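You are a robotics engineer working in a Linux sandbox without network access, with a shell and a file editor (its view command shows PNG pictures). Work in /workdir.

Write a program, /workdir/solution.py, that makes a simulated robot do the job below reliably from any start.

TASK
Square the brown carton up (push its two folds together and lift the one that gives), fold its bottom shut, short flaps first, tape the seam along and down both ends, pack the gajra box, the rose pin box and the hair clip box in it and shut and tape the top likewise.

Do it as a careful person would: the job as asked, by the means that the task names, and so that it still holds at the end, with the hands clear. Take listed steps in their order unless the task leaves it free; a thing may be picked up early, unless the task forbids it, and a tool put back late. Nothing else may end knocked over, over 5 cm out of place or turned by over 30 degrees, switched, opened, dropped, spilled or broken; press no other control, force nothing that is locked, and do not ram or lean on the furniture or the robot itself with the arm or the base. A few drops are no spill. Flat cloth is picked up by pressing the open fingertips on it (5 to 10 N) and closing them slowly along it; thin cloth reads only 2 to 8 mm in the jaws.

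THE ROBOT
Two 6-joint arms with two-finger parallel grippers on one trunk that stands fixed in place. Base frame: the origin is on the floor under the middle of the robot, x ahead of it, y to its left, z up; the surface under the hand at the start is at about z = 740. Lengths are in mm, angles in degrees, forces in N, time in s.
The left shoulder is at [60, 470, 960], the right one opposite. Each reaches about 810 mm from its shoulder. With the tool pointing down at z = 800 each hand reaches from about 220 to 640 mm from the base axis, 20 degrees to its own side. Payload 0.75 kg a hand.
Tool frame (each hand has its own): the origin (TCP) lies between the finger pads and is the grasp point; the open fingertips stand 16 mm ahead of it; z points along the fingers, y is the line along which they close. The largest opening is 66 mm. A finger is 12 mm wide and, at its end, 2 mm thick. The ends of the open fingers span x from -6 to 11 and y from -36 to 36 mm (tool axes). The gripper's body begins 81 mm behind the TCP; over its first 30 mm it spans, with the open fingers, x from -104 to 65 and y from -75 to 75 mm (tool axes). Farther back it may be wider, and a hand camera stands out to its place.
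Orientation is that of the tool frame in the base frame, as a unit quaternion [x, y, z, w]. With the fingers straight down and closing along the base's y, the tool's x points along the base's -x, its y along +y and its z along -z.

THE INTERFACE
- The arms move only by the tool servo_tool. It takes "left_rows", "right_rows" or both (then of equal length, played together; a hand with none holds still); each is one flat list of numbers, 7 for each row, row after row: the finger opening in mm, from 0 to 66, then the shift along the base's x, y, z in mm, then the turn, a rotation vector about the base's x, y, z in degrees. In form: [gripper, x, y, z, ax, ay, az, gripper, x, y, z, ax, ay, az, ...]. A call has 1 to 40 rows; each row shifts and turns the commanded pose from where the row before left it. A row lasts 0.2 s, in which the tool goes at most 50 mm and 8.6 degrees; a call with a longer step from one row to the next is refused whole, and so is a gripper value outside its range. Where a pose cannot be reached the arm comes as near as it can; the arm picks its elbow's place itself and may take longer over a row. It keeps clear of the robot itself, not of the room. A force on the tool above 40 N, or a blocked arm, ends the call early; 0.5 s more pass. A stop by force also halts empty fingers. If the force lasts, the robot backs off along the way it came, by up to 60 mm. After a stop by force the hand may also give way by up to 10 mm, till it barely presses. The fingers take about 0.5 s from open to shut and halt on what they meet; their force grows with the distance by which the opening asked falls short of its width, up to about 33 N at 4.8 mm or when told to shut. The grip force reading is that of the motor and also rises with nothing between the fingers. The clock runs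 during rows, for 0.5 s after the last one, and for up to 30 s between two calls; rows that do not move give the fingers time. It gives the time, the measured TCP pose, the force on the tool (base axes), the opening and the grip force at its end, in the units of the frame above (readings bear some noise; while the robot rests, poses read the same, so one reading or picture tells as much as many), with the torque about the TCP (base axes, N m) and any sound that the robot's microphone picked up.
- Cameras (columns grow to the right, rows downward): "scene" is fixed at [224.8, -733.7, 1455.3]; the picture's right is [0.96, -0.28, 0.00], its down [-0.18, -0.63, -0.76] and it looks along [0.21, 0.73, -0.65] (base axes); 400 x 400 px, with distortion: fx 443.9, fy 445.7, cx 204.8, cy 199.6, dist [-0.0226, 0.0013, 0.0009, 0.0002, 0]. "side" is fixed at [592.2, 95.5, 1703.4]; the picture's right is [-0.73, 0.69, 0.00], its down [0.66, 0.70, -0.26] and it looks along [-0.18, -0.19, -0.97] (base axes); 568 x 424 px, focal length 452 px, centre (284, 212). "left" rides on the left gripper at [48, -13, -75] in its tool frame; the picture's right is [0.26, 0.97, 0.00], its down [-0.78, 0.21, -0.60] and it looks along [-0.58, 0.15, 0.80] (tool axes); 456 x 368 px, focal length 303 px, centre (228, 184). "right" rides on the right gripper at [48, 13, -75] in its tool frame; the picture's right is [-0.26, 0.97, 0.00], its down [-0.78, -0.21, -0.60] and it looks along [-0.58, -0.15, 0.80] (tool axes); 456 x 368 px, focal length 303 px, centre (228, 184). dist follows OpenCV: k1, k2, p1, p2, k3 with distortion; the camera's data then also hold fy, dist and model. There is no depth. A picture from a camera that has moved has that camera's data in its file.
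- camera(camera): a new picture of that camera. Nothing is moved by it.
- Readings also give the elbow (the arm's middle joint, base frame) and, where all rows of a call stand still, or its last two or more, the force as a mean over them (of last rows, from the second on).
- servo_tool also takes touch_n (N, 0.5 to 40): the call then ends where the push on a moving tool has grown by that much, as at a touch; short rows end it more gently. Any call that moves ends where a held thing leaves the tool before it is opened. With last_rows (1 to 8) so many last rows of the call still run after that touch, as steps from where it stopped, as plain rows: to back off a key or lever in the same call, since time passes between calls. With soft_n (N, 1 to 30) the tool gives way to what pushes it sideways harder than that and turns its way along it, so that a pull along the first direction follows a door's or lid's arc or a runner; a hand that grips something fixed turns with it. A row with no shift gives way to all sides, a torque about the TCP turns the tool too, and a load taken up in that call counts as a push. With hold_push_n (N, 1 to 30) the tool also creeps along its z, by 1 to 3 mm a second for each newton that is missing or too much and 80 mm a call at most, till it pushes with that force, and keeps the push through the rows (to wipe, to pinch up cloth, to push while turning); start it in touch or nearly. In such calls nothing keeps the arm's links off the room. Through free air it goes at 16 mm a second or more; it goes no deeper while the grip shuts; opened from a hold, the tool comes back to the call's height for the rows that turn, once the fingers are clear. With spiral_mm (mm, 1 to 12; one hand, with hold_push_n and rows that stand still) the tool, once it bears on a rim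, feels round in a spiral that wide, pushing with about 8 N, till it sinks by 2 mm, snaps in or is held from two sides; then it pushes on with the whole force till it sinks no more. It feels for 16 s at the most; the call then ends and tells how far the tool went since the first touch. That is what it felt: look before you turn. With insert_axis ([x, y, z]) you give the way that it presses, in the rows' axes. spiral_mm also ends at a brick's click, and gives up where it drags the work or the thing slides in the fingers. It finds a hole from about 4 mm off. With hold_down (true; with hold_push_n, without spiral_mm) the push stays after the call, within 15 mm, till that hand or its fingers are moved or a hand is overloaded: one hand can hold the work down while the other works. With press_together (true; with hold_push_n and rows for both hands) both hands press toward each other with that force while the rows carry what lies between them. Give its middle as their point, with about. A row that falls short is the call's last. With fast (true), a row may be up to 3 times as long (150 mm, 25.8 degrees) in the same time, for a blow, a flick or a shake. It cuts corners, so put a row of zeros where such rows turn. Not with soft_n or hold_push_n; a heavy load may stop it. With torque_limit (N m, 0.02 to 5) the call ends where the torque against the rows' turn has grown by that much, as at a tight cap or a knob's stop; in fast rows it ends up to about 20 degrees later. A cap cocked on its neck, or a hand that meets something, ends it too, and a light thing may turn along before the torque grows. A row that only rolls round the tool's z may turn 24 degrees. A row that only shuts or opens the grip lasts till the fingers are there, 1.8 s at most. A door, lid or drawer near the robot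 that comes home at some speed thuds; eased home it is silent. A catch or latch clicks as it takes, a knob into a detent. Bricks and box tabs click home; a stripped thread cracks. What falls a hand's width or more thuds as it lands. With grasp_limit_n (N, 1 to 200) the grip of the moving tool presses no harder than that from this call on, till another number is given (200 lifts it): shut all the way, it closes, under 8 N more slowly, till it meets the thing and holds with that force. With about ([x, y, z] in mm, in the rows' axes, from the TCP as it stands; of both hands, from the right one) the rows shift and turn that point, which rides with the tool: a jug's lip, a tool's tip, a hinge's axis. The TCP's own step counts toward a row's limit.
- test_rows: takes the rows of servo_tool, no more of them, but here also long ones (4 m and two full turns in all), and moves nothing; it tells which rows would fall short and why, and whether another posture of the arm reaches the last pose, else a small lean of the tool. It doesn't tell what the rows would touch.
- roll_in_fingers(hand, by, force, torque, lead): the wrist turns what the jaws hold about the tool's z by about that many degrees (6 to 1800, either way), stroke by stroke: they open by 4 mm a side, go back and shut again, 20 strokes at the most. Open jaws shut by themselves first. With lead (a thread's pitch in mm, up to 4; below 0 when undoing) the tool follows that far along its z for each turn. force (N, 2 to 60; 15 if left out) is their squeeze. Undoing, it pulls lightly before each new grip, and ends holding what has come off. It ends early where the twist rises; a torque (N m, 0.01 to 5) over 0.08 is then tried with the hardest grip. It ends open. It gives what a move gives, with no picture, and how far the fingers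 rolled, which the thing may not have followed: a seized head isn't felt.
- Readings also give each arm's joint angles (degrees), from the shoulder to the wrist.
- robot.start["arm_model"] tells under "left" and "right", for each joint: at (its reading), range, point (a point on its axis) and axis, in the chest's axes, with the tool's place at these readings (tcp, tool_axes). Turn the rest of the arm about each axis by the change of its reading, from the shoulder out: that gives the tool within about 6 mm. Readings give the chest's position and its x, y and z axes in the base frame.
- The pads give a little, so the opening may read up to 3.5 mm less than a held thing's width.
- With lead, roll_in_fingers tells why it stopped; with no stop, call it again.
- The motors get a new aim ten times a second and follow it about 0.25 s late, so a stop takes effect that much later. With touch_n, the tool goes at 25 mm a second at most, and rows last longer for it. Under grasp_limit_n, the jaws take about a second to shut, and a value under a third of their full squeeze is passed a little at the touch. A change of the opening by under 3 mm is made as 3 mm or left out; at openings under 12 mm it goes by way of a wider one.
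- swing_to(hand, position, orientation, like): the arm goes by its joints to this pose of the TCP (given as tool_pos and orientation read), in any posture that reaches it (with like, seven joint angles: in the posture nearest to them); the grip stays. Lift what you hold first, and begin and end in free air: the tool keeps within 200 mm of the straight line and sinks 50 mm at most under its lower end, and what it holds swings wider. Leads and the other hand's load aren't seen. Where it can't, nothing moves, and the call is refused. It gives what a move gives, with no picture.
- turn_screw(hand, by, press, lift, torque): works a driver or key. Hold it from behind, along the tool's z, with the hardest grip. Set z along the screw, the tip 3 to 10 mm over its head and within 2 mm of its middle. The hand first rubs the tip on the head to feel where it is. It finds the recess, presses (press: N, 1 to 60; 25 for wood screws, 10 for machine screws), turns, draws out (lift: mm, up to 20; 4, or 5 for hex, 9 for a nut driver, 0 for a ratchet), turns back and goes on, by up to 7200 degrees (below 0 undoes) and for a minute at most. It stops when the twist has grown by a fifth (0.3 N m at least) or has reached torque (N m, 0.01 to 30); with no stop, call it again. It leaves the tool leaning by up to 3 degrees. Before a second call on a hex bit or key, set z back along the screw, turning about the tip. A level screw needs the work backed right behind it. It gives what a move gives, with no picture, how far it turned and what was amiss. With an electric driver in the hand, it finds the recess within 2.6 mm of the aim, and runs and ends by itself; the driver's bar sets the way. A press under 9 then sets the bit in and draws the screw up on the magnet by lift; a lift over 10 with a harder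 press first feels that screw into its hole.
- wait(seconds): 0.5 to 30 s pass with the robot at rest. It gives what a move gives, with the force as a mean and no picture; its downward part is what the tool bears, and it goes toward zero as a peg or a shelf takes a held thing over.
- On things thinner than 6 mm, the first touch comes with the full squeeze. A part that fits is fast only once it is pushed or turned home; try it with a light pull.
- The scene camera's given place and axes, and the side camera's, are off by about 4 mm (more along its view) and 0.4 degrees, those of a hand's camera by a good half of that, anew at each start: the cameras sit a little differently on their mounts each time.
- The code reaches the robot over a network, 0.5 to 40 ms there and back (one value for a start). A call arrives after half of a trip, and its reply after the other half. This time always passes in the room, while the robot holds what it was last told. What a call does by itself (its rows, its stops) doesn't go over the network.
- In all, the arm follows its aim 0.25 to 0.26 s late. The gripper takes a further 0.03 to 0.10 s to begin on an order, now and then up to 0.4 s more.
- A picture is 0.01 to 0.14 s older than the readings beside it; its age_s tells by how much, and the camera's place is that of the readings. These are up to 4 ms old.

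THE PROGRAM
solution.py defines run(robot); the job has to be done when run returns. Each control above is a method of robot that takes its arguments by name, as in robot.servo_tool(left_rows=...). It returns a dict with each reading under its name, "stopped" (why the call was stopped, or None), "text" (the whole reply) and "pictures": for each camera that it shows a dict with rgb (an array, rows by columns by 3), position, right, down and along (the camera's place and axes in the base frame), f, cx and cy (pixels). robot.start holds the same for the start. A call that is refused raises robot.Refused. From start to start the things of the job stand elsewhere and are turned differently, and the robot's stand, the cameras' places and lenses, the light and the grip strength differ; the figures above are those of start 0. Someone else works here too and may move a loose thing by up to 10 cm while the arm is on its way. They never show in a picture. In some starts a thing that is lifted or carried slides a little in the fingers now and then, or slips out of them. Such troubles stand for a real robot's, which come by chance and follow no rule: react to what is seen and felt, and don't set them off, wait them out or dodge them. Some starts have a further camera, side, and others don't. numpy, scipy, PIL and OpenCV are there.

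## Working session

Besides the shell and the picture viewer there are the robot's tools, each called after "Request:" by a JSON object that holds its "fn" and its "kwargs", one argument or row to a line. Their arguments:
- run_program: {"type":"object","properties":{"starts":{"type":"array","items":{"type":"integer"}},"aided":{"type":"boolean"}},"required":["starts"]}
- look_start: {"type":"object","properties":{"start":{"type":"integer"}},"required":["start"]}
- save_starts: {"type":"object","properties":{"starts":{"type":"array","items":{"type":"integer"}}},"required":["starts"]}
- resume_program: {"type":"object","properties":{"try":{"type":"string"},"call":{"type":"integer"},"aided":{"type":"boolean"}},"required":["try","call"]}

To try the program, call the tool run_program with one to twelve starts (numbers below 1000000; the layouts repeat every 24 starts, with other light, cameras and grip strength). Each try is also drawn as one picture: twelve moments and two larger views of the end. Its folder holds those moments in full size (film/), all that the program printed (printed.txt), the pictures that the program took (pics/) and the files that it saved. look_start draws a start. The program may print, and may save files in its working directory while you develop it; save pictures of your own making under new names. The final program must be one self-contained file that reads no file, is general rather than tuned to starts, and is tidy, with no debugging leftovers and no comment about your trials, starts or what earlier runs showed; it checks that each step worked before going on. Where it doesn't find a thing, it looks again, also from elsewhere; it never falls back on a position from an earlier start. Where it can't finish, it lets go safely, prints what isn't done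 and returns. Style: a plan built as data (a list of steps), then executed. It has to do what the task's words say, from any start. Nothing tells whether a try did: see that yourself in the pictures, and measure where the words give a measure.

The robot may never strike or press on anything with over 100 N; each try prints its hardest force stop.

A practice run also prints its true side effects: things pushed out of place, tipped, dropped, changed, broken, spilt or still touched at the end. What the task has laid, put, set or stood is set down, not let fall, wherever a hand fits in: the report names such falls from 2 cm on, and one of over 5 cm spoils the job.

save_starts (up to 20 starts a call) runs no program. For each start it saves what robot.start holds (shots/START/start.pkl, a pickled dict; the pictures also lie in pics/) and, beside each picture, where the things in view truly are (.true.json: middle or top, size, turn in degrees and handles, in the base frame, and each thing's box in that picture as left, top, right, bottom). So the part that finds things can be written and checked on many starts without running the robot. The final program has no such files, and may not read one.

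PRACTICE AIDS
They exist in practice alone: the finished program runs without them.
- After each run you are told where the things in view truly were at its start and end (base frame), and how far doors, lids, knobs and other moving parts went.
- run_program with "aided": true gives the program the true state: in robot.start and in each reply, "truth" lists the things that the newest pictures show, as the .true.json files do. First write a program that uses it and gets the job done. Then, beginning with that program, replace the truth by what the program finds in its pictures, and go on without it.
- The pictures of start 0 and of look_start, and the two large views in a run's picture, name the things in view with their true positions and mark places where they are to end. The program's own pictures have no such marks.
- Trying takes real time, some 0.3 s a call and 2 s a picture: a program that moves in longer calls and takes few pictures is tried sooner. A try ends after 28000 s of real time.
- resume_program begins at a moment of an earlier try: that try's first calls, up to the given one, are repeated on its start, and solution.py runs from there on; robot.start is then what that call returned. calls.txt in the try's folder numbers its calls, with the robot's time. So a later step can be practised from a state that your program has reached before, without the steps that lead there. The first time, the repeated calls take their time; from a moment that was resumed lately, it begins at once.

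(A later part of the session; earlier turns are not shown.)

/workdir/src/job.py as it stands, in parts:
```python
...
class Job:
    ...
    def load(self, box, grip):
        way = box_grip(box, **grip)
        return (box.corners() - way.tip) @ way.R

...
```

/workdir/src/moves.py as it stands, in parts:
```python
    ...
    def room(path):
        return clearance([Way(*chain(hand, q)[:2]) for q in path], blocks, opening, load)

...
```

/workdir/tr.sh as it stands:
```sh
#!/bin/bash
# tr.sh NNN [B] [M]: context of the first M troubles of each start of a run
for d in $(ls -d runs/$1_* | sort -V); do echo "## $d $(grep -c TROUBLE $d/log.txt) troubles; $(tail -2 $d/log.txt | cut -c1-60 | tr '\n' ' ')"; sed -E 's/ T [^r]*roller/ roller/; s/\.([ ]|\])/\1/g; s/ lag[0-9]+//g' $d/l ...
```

```bash
cd /workdir
for s in 0 4 9; do echo "# $s"; sed '/TROUBLE/q' runs/099_start$s/log.txt | grep -E "roll_|nose|snap|== 2[3-9]|== 1[5-9]" | sed -E 's/ [0-9,-]+ sh[0-9]+ f[0-9,-]+ roller/ roller/; s/\.([ ]|\])/\1/g; s/ lag[0-9]+//g; s/ F\[[^]]*\]//g' | cut -c1-140 | head -42; done; for s in 7 10; do echo "# $s"; sed -n '/TROUBLE/,$p' runs/099_start$s/log.txt | sed -n 4,16p | cut -c1-170; done
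```

```text
# 0
  nose 0,-2 sw2 roller[-64 0 41] lean15 sw2 tw-4 rel[ 2 -10 0] in[-186 42 -24]
  nose 1,1 sw2 roller[-65 -1 32] lean15 sw2 tw-3 rel[1 -9 -0] in[-186 42 -24]
   HEARD snap
  roll_top (-8, -60, -120) 0 rips 1 g22
  roll_top (-8, -60, -120) 18 rips 4 g22
   HEARD snap rip
  roll_top (-42, 10, 60, 118) 18 rips 6 g22
   HEARD snap
   HEARD snap
  roll_wall -1 18 rips 2 g22
   HEARD snap
  roll_wall 1 18 rips 2 g22
== 15 turn_over  [697|269] T 317,-91,160 sh88 f90,90,90,90
== 16 open_flap  [745|283] T 350,-93,167 sh92 f0,-1,0,1
== 17 hand_over gajra [801|303] T 366,-233,163 sh92 f0,0,0,-65
== 18 pack gajra -1 [825|319] T 366,-233,163 sh92 f0,0,0,-65
== 19 hand_over hair  [868|336] T 366,-236,162 sh92 f0,0,0,-65
== 23 fold_short_flap near [1007|402] T 372,-238,161 sh92 f0,0,0,-65
== 24 fold_short_flap far [1039|414] T 366,-236,162 sh92 f76,0,0,-65
== 25 raise_flap  [1069|426] T 371,-235,160 sh92 f75,0,75,-65
== 26 shut_long_flaps  [1128|446] T 371,-24,162 sh92 f75,0,74,-13
== 27 tack_seam  [1180|469] L[302 -1 839] e[-1 1 -3] g66 T 366,-24,162 sh92 f90,90,90,90
  nose 18,-14 sw-3 roller[-66 -16 45] lean15 sw-3 tw0 rel[0 -5 -0] in[-185 41 -25]
  nose 3,4 sw-10 roller[-68 -2 46] lean15 sw2 tw-0 rel[-0 -5 0] in[-186 41 -24]
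  roll_top (-8, -60, -120) 0 rips 4 g22
== 28 tape_seam  [1245|501] L[389 28 843] e[-1 1 2] g50 R[568 -77 1095] e[2 -4 3] g22 T roller[-153 -7 69] lean-5 sw3 tw1 rel[0 -5 0] in[-18
   HEARD snap rip
  roll_top (-42, 10, 60, 118) 0 rips 6 g22
   HEARD snap
   HEARD snap
  roll_wall -1 0 rips 2 g22
  roll_wall 1 0 rips False g22
  roll_wall 1 18 rips False g22
  roll_wall 1 -18 rips False g22
  roll_wall 1 36 rips False g21
  roll_wall 1 -36 rips False g21
# 4
  nose 20,-2 sw11 roller[-64 -18 43] lean14 sw-2 tw0 rel[-1 -6 1] in[-188 36 -34]
  nose 0,0 sw1 roller[-67 -1 31] lean14 sw4 tw-2 rel[1 -6 1] in[-189 37 -35]
  roll_top (-8, -60, -120) 0 rips 4 g20
   HEARD snap rip
  roll_top (-42, 10, 60, 118) 0 rips 6 g20
   HEARD snap
   HEARD snap
  roll_wall -1 0 rips 2 g19
  roll_wall 1 0 rips False g20
  roll_wall 1 18 rips False g19
   HEARD snap
  roll_wall 1 -18 rips 2 g19
== 15 turn_over  [744|301] T 315,-95,158 sh90 f90,90,90,90
== 16 open_flap  [792|315] T 352,-100,162 sh90 f-0,0,0,1
== 17 hand_over gajra [849|335] T 370,-241,163 sh90 f-0,0,0,-64
== 18 pack gajra -1 [882|352] T 370,-241,163 sh90 f-0,0,0,-64
== 19 hand_over hair  [925|369] T 370,-245,161 sh90 f-0,0,0,-64
== 23 fold_short_flap near [1070|436] T 371,-245,161 sh90 f-0,0,0,-64
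== 24 fold_short_flap far [1103|448] T 361,-241,161 sh90 f76,0,0,-64
== 25 raise_flap  [1133|460] T 368,-238,159 sh90 f76,0,75,-64
== 26 shut_long_flaps  [1193|480] T 377,-29,161 sh90 f76,-0,75,-7
== 27 tack_seam  [1247|503] L[305 -2 837] e[-2 0 -5] g66 T 373,-28,161 sh90 f90,90,90,90
  nose 18,-14 sw-2 roller[-66 -23 42] lean14 sw-2 tw1 rel[1 -6 1] in[-189 37 -35]
  nose 4,2 sw-8 roller[-68 -8 43] lean14 sw3 tw-0 rel[1 -6 1] in[-188 37 -35]
  roll_top (-8, -60, -120) 0 rips 4 g20
== 28 tape_seam  [1312|535] L[394 29 839] e[-3 3 -2] g50 R[569 -81 1095] e[0 0 2] g20 T roller[-147 -10 67] lean-6 sw4 tw1 rel[0 -5 1] in[-1
   HEARD snap rip
  roll_top (-42, 10, 60, 118) 0 rips 6 g20
   HEARD snap
  roll_wall -1 0 rips False g19
  roll_wall -1 18 rips False g19
   HEARD snap
  roll_wall -1 -18 rips 2 g19
  roll_wall 1 -18 rips False g19
  roll_wall 1 0 rips False g19
  roll_wall 1 -36 rips False g19
  roll_wall 1 18 rips False g19
  roll_wall 1 -54 rips False g19
# 9
  nose -89,12 sw12 roller[-51 93 65] lean13 sw32 tw-10 rel[ 1 -39 0] in[-178 38 -22]
  nose -9,3 sw-1 roller[-60 8 38] lean15 sw5 tw-3 rel[-1 -40 -0] in[-177 37 -24]
  nose 1,2 sw3 roller[-60 -3 35] lean15 sw2 tw-1 rel[-1 -39 1] in[-177 37 -24]
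  roll_top (-8, -60, -120) 0 rips 4 g22
   HEARD snap rip
  roll_top (-42, 10, 60, 118) 0 rips 6 g22
   HEARD snap
   HEARD snap
  roll_wall -1 0 rips 1 g22
  roll_wall -1 18 rips False g22
!! TROUBLE ['g:1935', 'roll_wall:1617', 'roll:1587', 'must:944']
# 7
== 10 shut_long_flaps  [448|170] T 352,-43,171 sh87 f79,-0,76,1
!! TROUBLE ['shut_long_flaps:1508', 'bend_both:1494', 'pinch:971']
   [494|190] L[336 55 935] e[0 -1 1] F[-1 2 1] g0 R[361 -37 882] e[4 -1 1] F[1 -1 2] g66 T 381,-62,167 sh88 f111,-0,76,1
Trying to shut and tape the bottom: the fingers did not get the card.
== 10 shut_long_flaps  [516|200] T 372,-64,169 sh88 f79,-0,76,1
!! TROUBLE ['shut_long_flaps:1508', 'bend_both:1494', 'pinch:971']
   [562|220] L[334 55 934] e[0 -1 0] F[-1 3 1] g0 R[359 -40 885] e[3 -3 4] F[0 0 2] g66 T 377,-62,168 sh88 f106,-0,76,1
Trying to shut and tape the bottom: the fingers did not get the card.
== 10 shut_long_flaps  [585|230] T 370,-62,170 sh87 f79,-0,76,1
!! TROUBLE ['shut_long_flaps:1508', 'bend_both:1494', 'pinch:971']
   [633|250] L[341 58 936] e[3 0 3] F[-1 2 1] g0 R[359 -33 884] e[0 1 3] F[0 -1 3] g66 T 373,-56,170 sh88 f106,-0,78,1
Trying to shut and tape the bottom: the fingers did not get the card.
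== 10 shut_long_flaps  [656|260] T 366,-58,171 sh88 f79,-0,76,1
# 10
== 10 shut_long_flaps  [494|179] T 357,-47,172 sh87 f75,0,75,0
  carton 367,-23,164 sh86 f90,8,90,96 err 2,-1,3 T 364,-22,161 sh89 f90,90,90,90
!! TROUBLE ['shut_long_flaps:1522']
   [580|214] L[292 -3 908] e[0 -2 2] F[1 -2 20] g65 lag30 T 364,-22,161 sh89 f90,90,90,90
Trying to shut and tape the bottom: a long flap is still open.
== 10 shut_long_flaps  [593|221] T 356,-20,163 sh89 f88,53,88,53
  carton 357,-21,164 sh86 f90,10,90,96 err 1,1,2 T 356,-22,162 sh88 f90,90,90,90
!! TROUBLE ['shut_long_flaps:1522']
   [621|233] L[281 -1 908] e[-2 -2 3] F[-1 0 23] g66 lag29 T 356,-22,162 sh88 f90,90,90,90
Trying to shut and tape the bottom: a long flap is still open.
== 10 shut_long_flaps  [634|240] T 348,-20,161 sh88 f88,53,88,53
  carton 349,-21,164 sh86 f90,24,90,98 err 1,1,2 T 348,-22,161 sh88 f90,90,90,90
!! TROUBLE ['shut_long_flaps:1522']
```

```bash
cd /workdir
ls runs/098_start1/pics/*.png | tail -3; cat crop.py | head -5; python3 - <<'EOF'
import cv2,glob,json,numpy as np
fs=sorted(glob.glob('/workdir/runs/098_start1/pics/*.png'))[-2:]; out=[]
for f in fs:
    c=json.load(open(f[:-3]+'json')); p=np.array([339,-577,767.])-c['position']; z=p@c['along']; u=int(c['f']*(p@c['right'])/z+c['cx']); v=int(c['f']*(p@c['down'])/z+c['cy'])
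    im=cv2.copyMakeBorder(cv2.imread(f),100,100,100,100,0); out.append(cv2.resize(im[v:v+200,u:u+200],None,fx=2.5,fy=2.5,interpolation=cv2.INTER_CUBIC))
cv2.imwrite('/workdir/v/a.png',np.hstack(out))
EOF
```

```text
runs/098_start1/pics/234_scene.png
runs/098_start1/pics/235_side.png
runs/098_start1/pics/236_scene.png
#!/usr/bin/env python3
"""crop.py scale  file:x0,y0,x1,y1 ... -> v/b.png (files relative to newest run's pics)"""
import sys,glob,os; from PIL import Image
d=sorted(glob.glob('runs/*'))[-1]+'/pics/'; k=float(sys.argv[1]); ims=[]
for a in sys.argv[2:]:
```

View /workdir/v/a.png

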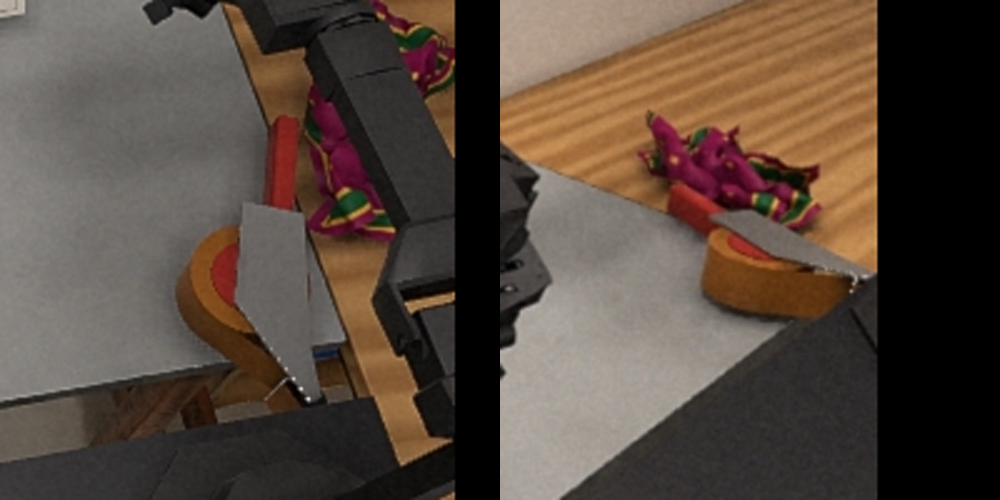

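```bash
cd /workdir && wc src/*.py && cat src/head.py src/core.py
```

```text
   300   1653  12856 src/core.py
   152    642   9191 src/dev.py
   312   2080  17513 src/eyes.py
    10     46    315 src/head.py
   917   5758  49658 src/job.py
    48    236   2180 src/main.py
    97    600   4204 src/moves.py
   190   1140   7499 src/shapes.py
  2026  12155 103416 total
"""Squares up a flat carton, folds and tapes its bottom, packs three boxes in it, and folds and tapes its top."""

import re
from dataclasses import dataclass, replace
from itertools import product

import cv2
import numpy as np
from scipy.optimize import least_squares
from scipy.spatial.transform import Rotation

# ---------------------------------------------------------------- geometry

X, Y, Z = np.eye(3)
HANDS = ("left", "right")
TABLE = 740.0


def vec(*values):
    return np.array(values, float)


def unit(v):
    return np.asarray(v, float) / np.linalg.norm(v)


def level(v):
    """The horizontal direction of a vector."""
    return unit(vec(v[0], v[1], 0))


def az(degrees):
    """The horizontal direction with this azimuth."""
    return vec(np.cos(np.radians(degrees)), np.sin(np.radians(degrees)), 0)


def azimuth(v):
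    return np.degrees(np.arctan2(v[1], v[0]))


def wrap(degrees, period=360):
    return (degrees + period / 2) % period - period / 2


def sin(degrees):
    return np.sin(np.radians(degrees))


def cos(degrees):
    return np.cos(np.radians(degrees))


def rmat(rotation_vector):
    return Rotation.from_rotvec(rotation_vector, degrees=True).as_matrix()


def rvec(R):
    return Rotation.from_matrix(R).as_rotvec(degrees=True)


def rot(axis, degrees):
    x, y, z = unit(axis)
    K = np.array([[0, -z, y], [z, 0, -x], [-y, x, 0]])
    return np.eye(3) + sin(degrees) * K + (1 - cos(degrees)) * K @ K


def slerp(A, B, t):
    return rmat(rvec(B @ A.T) * t) @ A


def tool(z, y):
    """The tool frame whose fingers point along z and close along y."""
    z = unit(z)
    y = unit(y - z * np.dot(y, z))
    return np.column_stack([np.cross(y, z), y, z])


def leaning(d, tilt):
    """Fingers side by side, tilted from straight down toward the direction d."""
    return tool(unit(d) * sin(tilt) - Z * cos(tilt), np.cross(Z, d))


DOWN = tool(-Z, Y)
HALF_TURN = rot(Z, 180)

# ---------------------------------------------------------------- the arms

SHOULDER = {"left": vec(60, 470, 960), "right": vec(60, -470, 960)}
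MIRROR = {"left": -1, "right": 1}
UPPER_ARM, FOREARM, HAND, TIP = vec(60, 0, 300), 300.0, 215.7, 16.0
FLANGE = np.array([[0, 0, 1], [0, 1, 0], [-1, 0, 0.0]])
STIFFNESS = vec(60, 250, 220, 30, 100, 30)  # N m per radian
FRICTION = vec(0.28, 0.57, 0.49, 0.11, 0.10, 0.27)  # degrees that a moving joint trails
SAG = vec(0, 1.0, 1.25, 7.0, 5.0, 0)  # degrees per metre of lever


def chain(hand, q):
    """Fingertip place, tool frame, and each joint's place and axis at joint angles q."""
    s = MIRROR[hand]
    waist = rot(Z, s * q[0])
    elbow = SHOULDER[hand] + waist @ rot(Y, q[1]) @ UPPER_ARM
    fore = waist @ rot(Y, q[1] + q[2] - 90) @ rot(X, s * q[3])
    wrist = elbow + fore[:, 0] * FOREARM
    R = fore @ rot(Y, q[4]) @ rot(X, s * q[5]) @ FLANGE
    places = np.array([SHOULDER[hand], SHOULDER[hand], elbow, wrist, wrist, wrist])
    axes = np.array([s * Z, waist[:, 1], waist[:, 1], s * fore[:, 0], fore[:, 1], s * R[:, 2]])
    return wrist + R[:, 2] * HAND, R, places, axes


def joints(hand, tip, R, near=None):
    """Joint angles for a fingertip pose, with the wrist bent down or else as near as may be to other angles.
    Beyond the reach they are those of the stretched arm."""
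    s = MIRROR[hand]
    w = tip - R[:, 2] * HAND - SHOULDER[hand]
    upper = np.linalg.norm(UPPER_ARM)
    d = min(np.linalg.norm(w), upper + FOREARM - 1)
    at_shoulder = np.degrees(np.arccos((upper**2 + d**2 - FOREARM**2) / (2 * upper * d)))
    at_elbow = np.degrees(np.arccos((upper**2 + FOREARM**2 - d**2) / (2 * upper * FOREARM)))
    crank = np.degrees(np.arctan2(UPPER_ARM[0], UPPER_ARM[2]))
    q2 = 90 - np.degrees(np.arctan2(w[2], np.hypot(w[0], w[1]))) - at_shoulder - crank
    q3 = 180 - at_elbow + crank
    M = (rot(Z, azimuth(w)) @ rot(Y, q2 + q3 - 90)).T @ R @ FLANGE.T
    q4, q6 = np.degrees(np.arctan2([M[1, 0], M[0, 1]], [-M[2, 0], M[0, 2]]))
    q = vec(s * azimuth(w), q2, q3, s * q4, np.degrees(np.arccos(np.clip(M[0, 0], -1, 1))), s * q6)
    if near is None:
        return q
    both = [near + wrap(p - near) for p in (q, q * vec(1, 1, 1, 1, -1, 1) + vec(0, 0, 0, 180, 0, 180))]
    return min(both, key=lambda p: np.abs(p - near).sum())


def margin(hand, ways, near=None):
    """How far, roughly in degrees, a path stays from the arm's limits (below 0: beyond them)."""
    least = np.inf
    for a, b in zip([ways[0]] + ways, ways):
        count = 1 + int(max(np.linalg.norm(b.tip - a.tip) / 40, np.linalg.norm(rvec(b.R @ a.R.T)) / 15))
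        for t in np.arange(1, count + 1) / count:
            tip, R = a.tip + (b.tip - a.tip) * t, slerp(a.R, b.R, t)
            q = near = joints(hand, tip, R, near)
            reach = np.linalg.norm(tip - R[:, 2] * HAND - SHOULDER[hand])
            least = min(least, (597 - reach) / 2, 68 - q[1], 150 - q[2], 168 - abs(q[3]),
                        116 - q[4], q[4] + 98, abs(q[4]) - 12, 171 - abs(q[5]))
    return least


def give(hand, q, push):
    """Degrees by which the joints yield to the arm's weight and to the hand's push."""
    tip, R, places, axes = chain(hand, q)

    def lever(point, force):
        return np.sum(np.cross(point - places, force) * axes, axis=1) / 1000

    elbow, wrist = places[2], places[3]
    weight = (lever(wrist + R[:, 2] * 80, -Z) + lever((elbow + wrist) / 2, -Z) * vec(0, 1, 1, 0, 0, 0)
              + lever(elbow, -Z) * vec(0, 1.5, 0, 0, 0, 0))
    return SAG * weight - np.degrees(lever(tip, push) / STIFFNESS)


class Way:
    """A waypoint: fingertip place, tool frame, opening (None keeps it) and the hand's push."""

    def __init__(self, tip, R, grip=None, push=(0, 0, 0)):
        self.tip, self.R, self.grip, self.push = np.asarray(tip, float), R, grip, np.asarray(push, float)

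    def shifted(self, by, grip=None, push=(0, 0, 0)):
        return Way(self.tip + by, self.R, grip, push)

    def toward(self, end, share):
        return Way(self.tip + (end.tip - self.tip) * share, slerp(self.R, end.R, share),
                   self.grip if end.grip is None else end.grip, self.push + (end.push - self.push) * share)


class Trouble(Exception):
    """A step did not work."""


class Rig:
    """Moves the fingertips along waypoints, making up for the joints' zero errors, sag and friction."""

    def __init__(self, robot):
        self.robot = robot
        self.reading = robot.start
        self.sent, self.goal, self.q, self.aim, self.slack = {}, {}, {}, {}, {}
        self.zero = {hand: np.zeros(6) for hand in HANDS}
        self.relaxed, self.rips = set(), 0
        for hand in HANDS:
            self.restart(hand, 66.0)
            self.sent[hand] = (vec(*self.reading[hand + "_tool_pos"]) + Z * 8, DOWN)

    def note(self, reply):
        self.reading = reply
        self.rips += reply.get("heard", "").count("rip")
        return reply

    def read_angles(self, hand):
        R = Rotation.from_quat(self.reading[hand + "_orientation"]).as_matrix()
        rough = np.delete(vec(*self.reading[hand + "_joint angles"]), 2)
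        return joints(hand, vec(*self.reading[hand + "_tool_pos"]) + R[:, 2] * TIP, R, rough)

    def angles(self, hand):
        return self.read_angles(hand) + self.zero[hand]

    def pose(self, hand):
        return chain(hand, self.angles(hand))[:2]

    def set_zero(self, hand, zero):
        self.q[hand], self.zero[hand] = self.q[hand] + zero - self.zero[hand], zero
        self.goal[hand] = Way(*chain(hand, self.q[hand])[:2], self.goal[hand].grip)

    def force(self, hand):
        return vec(*self.reading.get(hand + "_mean force", self.reading[hand + "_ft_force"]))

    def lag(self, hand):
        return self.pose(hand)[0] - self.goal[hand].tip

    def width(self, hand):
        return self.reading[hand + "_grip_width"]

    def restart(self, hand, grip):
        """After a stop the robot takes the measured pose as its command."""
        self.goal[hand] = Way(*self.pose(hand), grip)
        q = self.q[hand] = self.angles(hand)
        self.aim[hand], self.slack[hand] = q - self.zero[hand] - give(hand, q, np.zeros(3)), np.zeros(6)
        self.sent[hand] = self.command(hand, self.goal[hand])

    def command(self, hand, way):
        """The TCP pose to ask for so that the hand gets to this waypoint."""
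        q = self.q[hand] = joints(hand, way.tip, way.R, self.q[hand])
        aim = q - self.zero[hand] - give(hand, q, way.push)
        self.slack[hand] = np.clip(self.slack[hand] + (aim - self.aim[hand]) / 0.4, -1, 1)
        self.aim[hand] = aim
        tip, R = chain(hand, aim + FRICTION * self.slack[hand] * (abs(q[4]) > 8))[:2]
        return tip - R[:, 2] * TIP, R

    def subdivide(self, paths, step, turn):
        """The hands' waypoints side by side, in steps of a row's length."""
        plan, starts = [], self.goal
        for i in range(max(map(len, paths.values()))):
            ends = {hand: path[min(i, len(path) - 1)] for hand, path in paths.items()}
            count = 1 + int(max(max(np.linalg.norm(end.tip - starts[hand].tip) / step,
                                    np.linalg.norm(rvec(end.R @ starts[hand].R.T)) / turn)
                                for hand, end in ends.items()) - 1e-6)
            plan += [{hand: starts[hand].toward(end, (j + 1) / count) for hand, end in ends.items()}
                     for j in range(count)]
            starts = plan[-1]
        return plan

    def play(self, plan, options):
        """Plays as much of a plan as fits in one call. Returns for each row how much of the plan lay before it."""
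        held = {hand: self.goal[hand] for hand in self.relaxed}
        rows, marks = {hand: [] for hand in {**held, **plan[0]}}, []
        for mark, ways in enumerate(plan):
            if len(marks) > 34:
                break
            steps = {}
            for hand, way in {**held, **ways}.items():
                p, R = self.command(hand, way)
                steps[hand] = np.r_[p - self.sent[hand][0], rvec(R @ self.sent[hand][1].T)]
                self.goal[hand], self.sent[hand] = way, (p, R)
            parts = 1 + int(max(max(np.linalg.norm(s[:3]) / 48, np.linalg.norm(s[3:]) / 8.3) for s in steps.values()))
            marks += [mark] * parts
            for hand, s in steps.items():
                rows[hand] += [float(self.goal[hand].grip), *(s / parts).tolist()] * parts
        self.relaxed = set()
        self.note(self.robot.servo_tool(**{hand + "_rows": rows[hand] for hand in rows}, **options))
        return marks

    def move(self, step=30, turn=6, rest=0, free=0, options=None, **paths):
        """Plays each hand's waypoints, together. A free move also corrects that share of what the model missed.
        Returns whether it ran to its end."""
        plan = self.subdivide({hand: path if isinstance(path, list) else [path] for hand, path in paths.items()},
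                              step, turn)
        plan += plan[-1:] * rest
        while plan:
            widths = {hand: self.width(hand) for hand in paths}
            marks = self.play(plan, options or {})
            done, stop = marks[-1] + 1, self.reading["stopped"]
            if stop or any("out of reach" in key for key in self.reading):
                near = all(np.linalg.norm(self.lag(hand)) < 15 for hand in paths)
                kept = all(self.goal[hand].grip > 0 or widths[hand] < 1 or self.width(hand) > max(0.6 * widths[hand], 1)
                           for hand in paths)
                goals, self.relaxed = dict(self.goal), set(HANDS)
                for hand in HANDS:
                    self.restart(hand, goals[hand].grip)
                if not ("left the tool" in stop and kept if stop else near):
                    self.goal.update({hand: goals[hand] for hand in HANDS if hand not in paths})
                    return False
                row = re.search(r"row (\d+)", stop or "")
                done = marks[min(int(row[1]), len(marks)) - 1] + 1 if row else done
                self.goal = goals
            plan = plan[done:]
        for hand in set(paths) - self.relaxed if free else ():
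            (tip, R), goal, (p, S) = self.pose(hand), self.goal[hand], self.sent[hand]
            miss = tip - R[:, 2] * TIP - goal.tip + goal.R[:, 2] * TIP
            self.sent[hand] = (p + miss * free, S @ slerp(np.eye(3), goal.R.T @ R, free))
        return True

    def swing(self, hand, q, push=(0, 0, 0)):
        """Goes by the joints to a posture; unlike a move, this can pass the straight wrist."""
        self.q[hand], goal = q, Way(*chain(hand, q)[:2], self.goal[hand].grip, push)
        p, R = self.command(hand, goal)
        self.note(self.robot.swing_to(hand=hand, position=p.tolist(), like=np.insert(self.aim[hand], 2, 0).tolist(),
                                      orientation=Rotation.from_matrix(R).as_quat().tolist()))
        self.sent[hand], self.goal[hand] = (p, R), goal

    def shift(self, hand, by, grip=None, **how):
        return self.move(**{hand: self.goal[hand].shifted(by, grip)}, **how)

    def grip(self, hand, opening, rest=3):
        goal = self.goal[hand]
        return self.move(**{hand: goal.shifted(0, opening, goal.push)}, rest=rest)
```

```bash
cd /workdir && cat src/shapes.py src/moves.py
```

```text
# ---------------------------------------------------------------- the things

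BOXES = {"gajra box": vec(125, 52, 36), "hair clip box": vec(85, 50, 34), "rose pin box": vec(105, 45, 30)}
CARD = 3.5
LENGTH, WIDTH, FLAP = 200.0, 140.0, 70.0
SIDES, SHORT = ("near", "right", "far", "left"), ("near", "far")
SIGNS = np.array([(1, 1), (1, -1), (-1, -1), (-1, 1)])


def quad(middle, a, b):
    return middle + SIGNS[:, :1] * a + SIGNS[:, 1:] * b


class Block:
    """A solid cuboid."""

    def __init__(self, centre, R, size):
        self.centre, self.R, self.half = np.asarray(centre, float), R, np.asarray(size, float) / 2

    def distance(self, points):
        beyond = np.abs((points - self.centre) @ self.R) - self.half
        return np.linalg.norm(np.maximum(beyond, 0), axis=-1) + np.minimum(beyond.max(axis=-1), 0)

    def faces(self):
        a = (self.R * self.half).T
        return np.array([quad(self.centre + s * a[i], a[i - 1], a[i - 2]) for i in range(3) for s in (1, -1)])


@dataclass
class Thing:
    """Something whose middle is at x, y and whose long side has the azimuth yaw."""
    x: float
    y: float
    yaw: float

    def at(self, along=0, across=0, z=TABLE):
        return vec(self.x, self.y, z) + az(self.yaw) * along + az(self.yaw + 90) * across

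    def block(self, along, across, low, size):
        return Block(self.at(along, across, low + size[2] / 2), rot(Z, self.yaw), size)

    def faces(self):
        return np.concatenate([block.faces() for block in self.blocks()])

    def corners(self):
        return self.faces().reshape(-1, 3)

    def apart(self, other):
        """Roughly how far, in mm, this pose is from another."""
        return np.hypot(self.x - other.x, self.y - other.y) + abs(wrap(self.yaw - other.yaw, 180))


@dataclass
class Box(Thing):
    name: str
    size: np.ndarray
    foot: float = TABLE

    def blocks(self):
        return [self.block(0, 0, self.foot, self.size)]


class Gun(Thing):
    """The tape gun as it lies, its nose toward yaw."""

    def blocks(self):
        return [self.block(-89, -18, TABLE, (128, 22, 49)), self.block(35, 8.5, TABLE, (104, 104, 58)),
                self.block(115, -35, TABLE, (76, 56, 56))]

    def faces(self):
        """Its red parts: the handle and the hub."""
        rim = np.array([self.at(35, 8.5, TABLE + 56) + az(a) * 38 for a in range(0, 390, 30)])
        hub = [[rim[::3][:4].mean(axis=0), *rim[i:i + 3]] for i in range(0, 12, 2)]
        return np.concatenate([self.block(-89, -18, TABLE + 9, (128, 22, 40)).faces(), hub])


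@dataclass
class Nose(Thing):
    """The taped nose of the hanging gun. It travels toward yaw and the handle leans that way. The roller lies aside
    to the left of x, y, z, and the nose is swung to the left."""
    z: float
    lean: float
    aside: float = 0.0
    swing: float = 0.0

    def axes(self):
        return gun_axes(az(self.yaw), self.lean) @ rot(Y, -self.swing)

    def faces(self):
        rim = np.array([vec(-100, 5, 0)] + [az(a) * 12.5 for a in range(-85, 96, 30)] + [vec(-100, 15, 0)])
        band = np.array([[a + Z * 24, b + Z * 24, b - Z * 24, a - Z * 24] for a, b in zip(rim, rim[1:])])
        return self.at(0, self.aside, self.z) + band @ self.axes().T


@dataclass
class Turned(Thing):
    """Another thing, turned about a point by the rotation vector x, y, yaw."""
    thing: Thing
    pivot: np.ndarray

    def turn(self):
        return rmat([self.x, self.y, self.yaw])

    def faces(self):
        return self.pivot + (self.thing.faces() - self.pivot) @ self.turn().T


class Leaflet(Thing):
    """The leaning sheet, given by the middle of its foot, with yaw pointing to its back."""

    def blocks(self):
        R = rot(Z, self.yaw) @ rot(Y, 36)
        return [Block(self.at() + R @ vec(60, 0, 164), R, (120, 420, 328))]


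@dataclass
class Carton(Thing):
    """The carton: lying, standing bottom up on its top flaps, or upright. Shear is the angle between its walls.
    Standing, its yaw points to the robot, and the last four tell how far the upper flaps are folded in."""
    stance: str = "lying"
    shear: float = 2.0
    near: float = 0.0
    right: float = 0.0
    far: float = 0.0
    left: float = 0.0

    def is_open(self):
        return self.stance != "lying" or self.shear > 35

    def frame(self):
        """Its middle, and the directions of the long walls, the short walls and the tube."""
        e = az(self.yaw)
        if self.stance == "lying":
            n, z = Z, TABLE + CARD + WIDTH / 2 * sin(self.shear)
        else:
            n, z = np.cross(Z, e), TABLE + (116 if self.stance == "bottom up" else 52.5)
        return vec(self.x, self.y, z), e, e * cos(self.shear) + n * sin(self.shear), np.cross(e, n)

    def hinge(self, side, end=1):
        """The middle of a flap's crease and the outward normal of its wall."""
        middle, e, s, k = self.frame()
        sign = 1 if side in ("near", "right") else -1
        if side in SHORT:
            return middle + e * sign * LENGTH / 2 + k * end * 42, np.cross(s, k) * sign
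        return middle + s * sign * WIDTH / 2 + k * end * 45.5, np.cross(k, e) * sign

    def faces(self):
        k, faces = self.frame()[3], []
        for side in SIDES:
            (upper, out), lower = self.hinge(side), self.hinge(side, -1)[0]
            along = np.cross(k, out) * (WIDTH if side in SHORT else LENGTH) / 2
            faces.append(quad((upper + lower) / 2 + out * CARD, along * 1.03, (upper - lower) / 2))
            for end, crease, angle in ((1, upper, getattr(self, side)), (-1, lower, 90 * (self.stance == "upright"))):
                up, face = k * end * cos(angle) - out * sin(angle), out * cos(angle) + k * end * sin(angle)
                faces.append(quad(crease + up * FLAP / 2 + face * CARD * 0.7, along, up * FLAP / 2))
        return np.array(faces)

    def corners(self):
        if self.shear > 5:
            return super().corners()
        profile = ((-170, 0), (30, 0), (170, 5), (170, 12), (-30, 12), (-170, 7))
        return np.array([self.at(along, across, TABLE + z) for along, z in profile for across in (-116, 116)])

    def blocks(self):
        R = rot(Z, self.yaw)
        corners = self.corners() @ R
        low, high = corners.min(axis=0), corners.max(axis=0)
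        return [Block(R @ (low + high) / 2, R, high - low)]


def hand_points(opening):
    """Points on the outside of a gripper, from the fingertips in the tool's axes."""
    points = [(x, side * (opening / 2 + 2 + 0.31 * d), -d) for d in (0, 15, 30, 48, 65)
              for x in (-6 - 0.34 * d, 0, 6 + 0.43 * d) for side in (1, -1)]
    points += [(x, y, -d) for d in (88, 111) for x in (-33, 0, 33) for y in (-75, -38, 0, 38, 75)]
    points += [(65, y, -d) for d in (81, 111) for y in (-25, 0, 25)]
    points += [(x, y, -d) for d in (111, 151) for x in (-55, -108) for y in (-22, 22)]
    points += [(x, y, -d) for d in (165, 216) for x, y in 28 * SIGNS]
    return np.array(points)


def arm_blocks(hand, q):
    """A gripper's fingers, body and cameras, its wrist and its forearm."""
    tip, R, places, axes = chain(hand, q)
    parts = (((3, 0, -45), (50, 60, 70)), ((0, 0, -100), (66, 150, 26)), ((50, 0, -96), (32, 50, 32)),
             ((-80, 0, -131), (56, 46, 42)), ((0, 0, -175), (60, 60, 130)))
    along = unit(places[3] - places[2])
    return [Block(tip + R @ centre, R, size) for centre, size in parts] + [
        Block((places[2] + places[3]) / 2, tool(along, axes[4]), (60, 70, FOREARM + 40))]

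# ---------------------------------------------------------------- planning free moves


def clearance(ways, blocks, opening=None, load=None):
    """The least distance of a hand, and of the points it carries, from some blocks."""
    points = []
    for way in ways:
        opening = opening if way.grip is None else way.grip
        local = hand_points(opening or 0) if load is None else np.r_[hand_points(opening or 0), load]
        points.append(way.tip + local @ way.R.T)
    return min([block.distance(np.concatenate(points)).min() for block in blocks], default=np.inf)


def ease(hand, ways, blocks):
    """Up to 24 for a path that keeps off the arm's limits and the blocks; 0 where it cannot be taken."""
    room = min(clearance(ways, blocks), 12)
    play = min(margin(hand, ways), 12) if room > 0 else 0
    return room + play if play > 0 else 0


def choose(hand, options, blocks=()):
    """Of (cost, waypoints, result) options, the result that is easiest for its cost."""
    best = (-np.inf, None)
    for cost, ways, result in sorted(options, key=lambda option: option[0]):
        if 24 - cost <= best[0]:
            break
        value = ease(hand, ways, blocks)
        if value and value - cost > best[0]:
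            best = (value - cost, result)
    return best[1]


def joint_path(hand, stops):
    """Joint angles in small steps through these postures."""
    path = []
    for a, b in zip(stops, stops[1:]):
        count = 1 + int(np.abs((b - a) / vec(4, 5, 5, 7, 7, 7)).max())
        path += [a + (b - a) * t for t in np.arange(1, count + 1) / count]
    return path


def route(hand, first, last, blocks, opening, load=None):
    """Postures to pass between two postures so as to keep clear of the blocks."""
    def lifted(q, height):
        tip, R = chain(hand, q)[:2]
        return joints(hand, tip + Z * height, R, q)

    def room(path):
        return clearance([Way(*chain(hand, q)[:2]) for q in path], blocks, opening, load)

    enough, best = min(25, room([first, last]) - 3), (-np.inf, None)
    for up, over, back in sorted(product((0, 50, 110, 180), (0, 50, 110, 180), (0, 15, 35)),
                                 key=lambda option: option[0] + option[1] + 6 * option[2]):
        a, b = lifted(first, up), lifted(last, over)
        stops = [first, a, (a + b) / 2 - vec(0, back, 0, 0, 0, 0), b, last]
        if all(np.all(np.abs(q - stop)[3:] < 45) and q[4] < 122 for q, stop in ((a, first), (b, last))):
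            best = max(best, (room(joint_path(hand, stops)), stops), key=lambda option: option[0])
        if best[0] >= enough:
            break
    return best[1]


def touch_down(way):
    """Waypoints that ease a hand down onto something hard and then build up its push."""
    return ([way.shifted(Z * height, way.grip) for height in range(15, -1, -3)]
            + [way.shifted(0, way.grip, way.push * share) for share in (0.3, 0.65, 1)])


def box_grip(box, tilt=0, along=0, side=0, depth=20):
    """The fingertips' pose for holding a box across its width."""
    return Way(box.at(along, 0, box.foot + box.size[2] - depth), rot(az(box.yaw), side) @ leaning(az(box.yaw), tilt))


def carried(way, frame):
    """A function that gives the waypoint for other places of a frame (origin, axes) that is fixed to the hand."""
    tip, R = frame[1].T @ (way.tip - frame[0]), frame[1].T @ way.R
    return lambda origin, axes, **more: Way(origin + axes @ tip, axes @ R, **more)


def wall_frame(carton):
    """The frame of the long wall by which the carton is stood up and carried."""
    (hinge, out), k = carton.hinge("right"), carton.frame()[3]
    return hinge, np.column_stack([np.cross(out, k), out, k])


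def gun_grip(gun):
    """The fingertips' pose for holding the lying gun by its handle."""
    tip, R = gun.at(-43, -18, TABLE + 3), rot(Z, gun.yaw) @ DOWN @ HALF_TURN
    roll = joints("right", tip, R)[5]
    return Way(tip, R @ rot(Z, np.clip(roll, -167, 167) - roll), 55)


def gun_axes(t, lean):
    """The axes of the gun hanging nose down, leaning toward the direction t in which it travels."""
    nose, flank = -Z * cos(lean) - t * sin(lean), np.cross(Z, t)
    return np.column_stack([nose, np.cross(flank, nose), flank])
```

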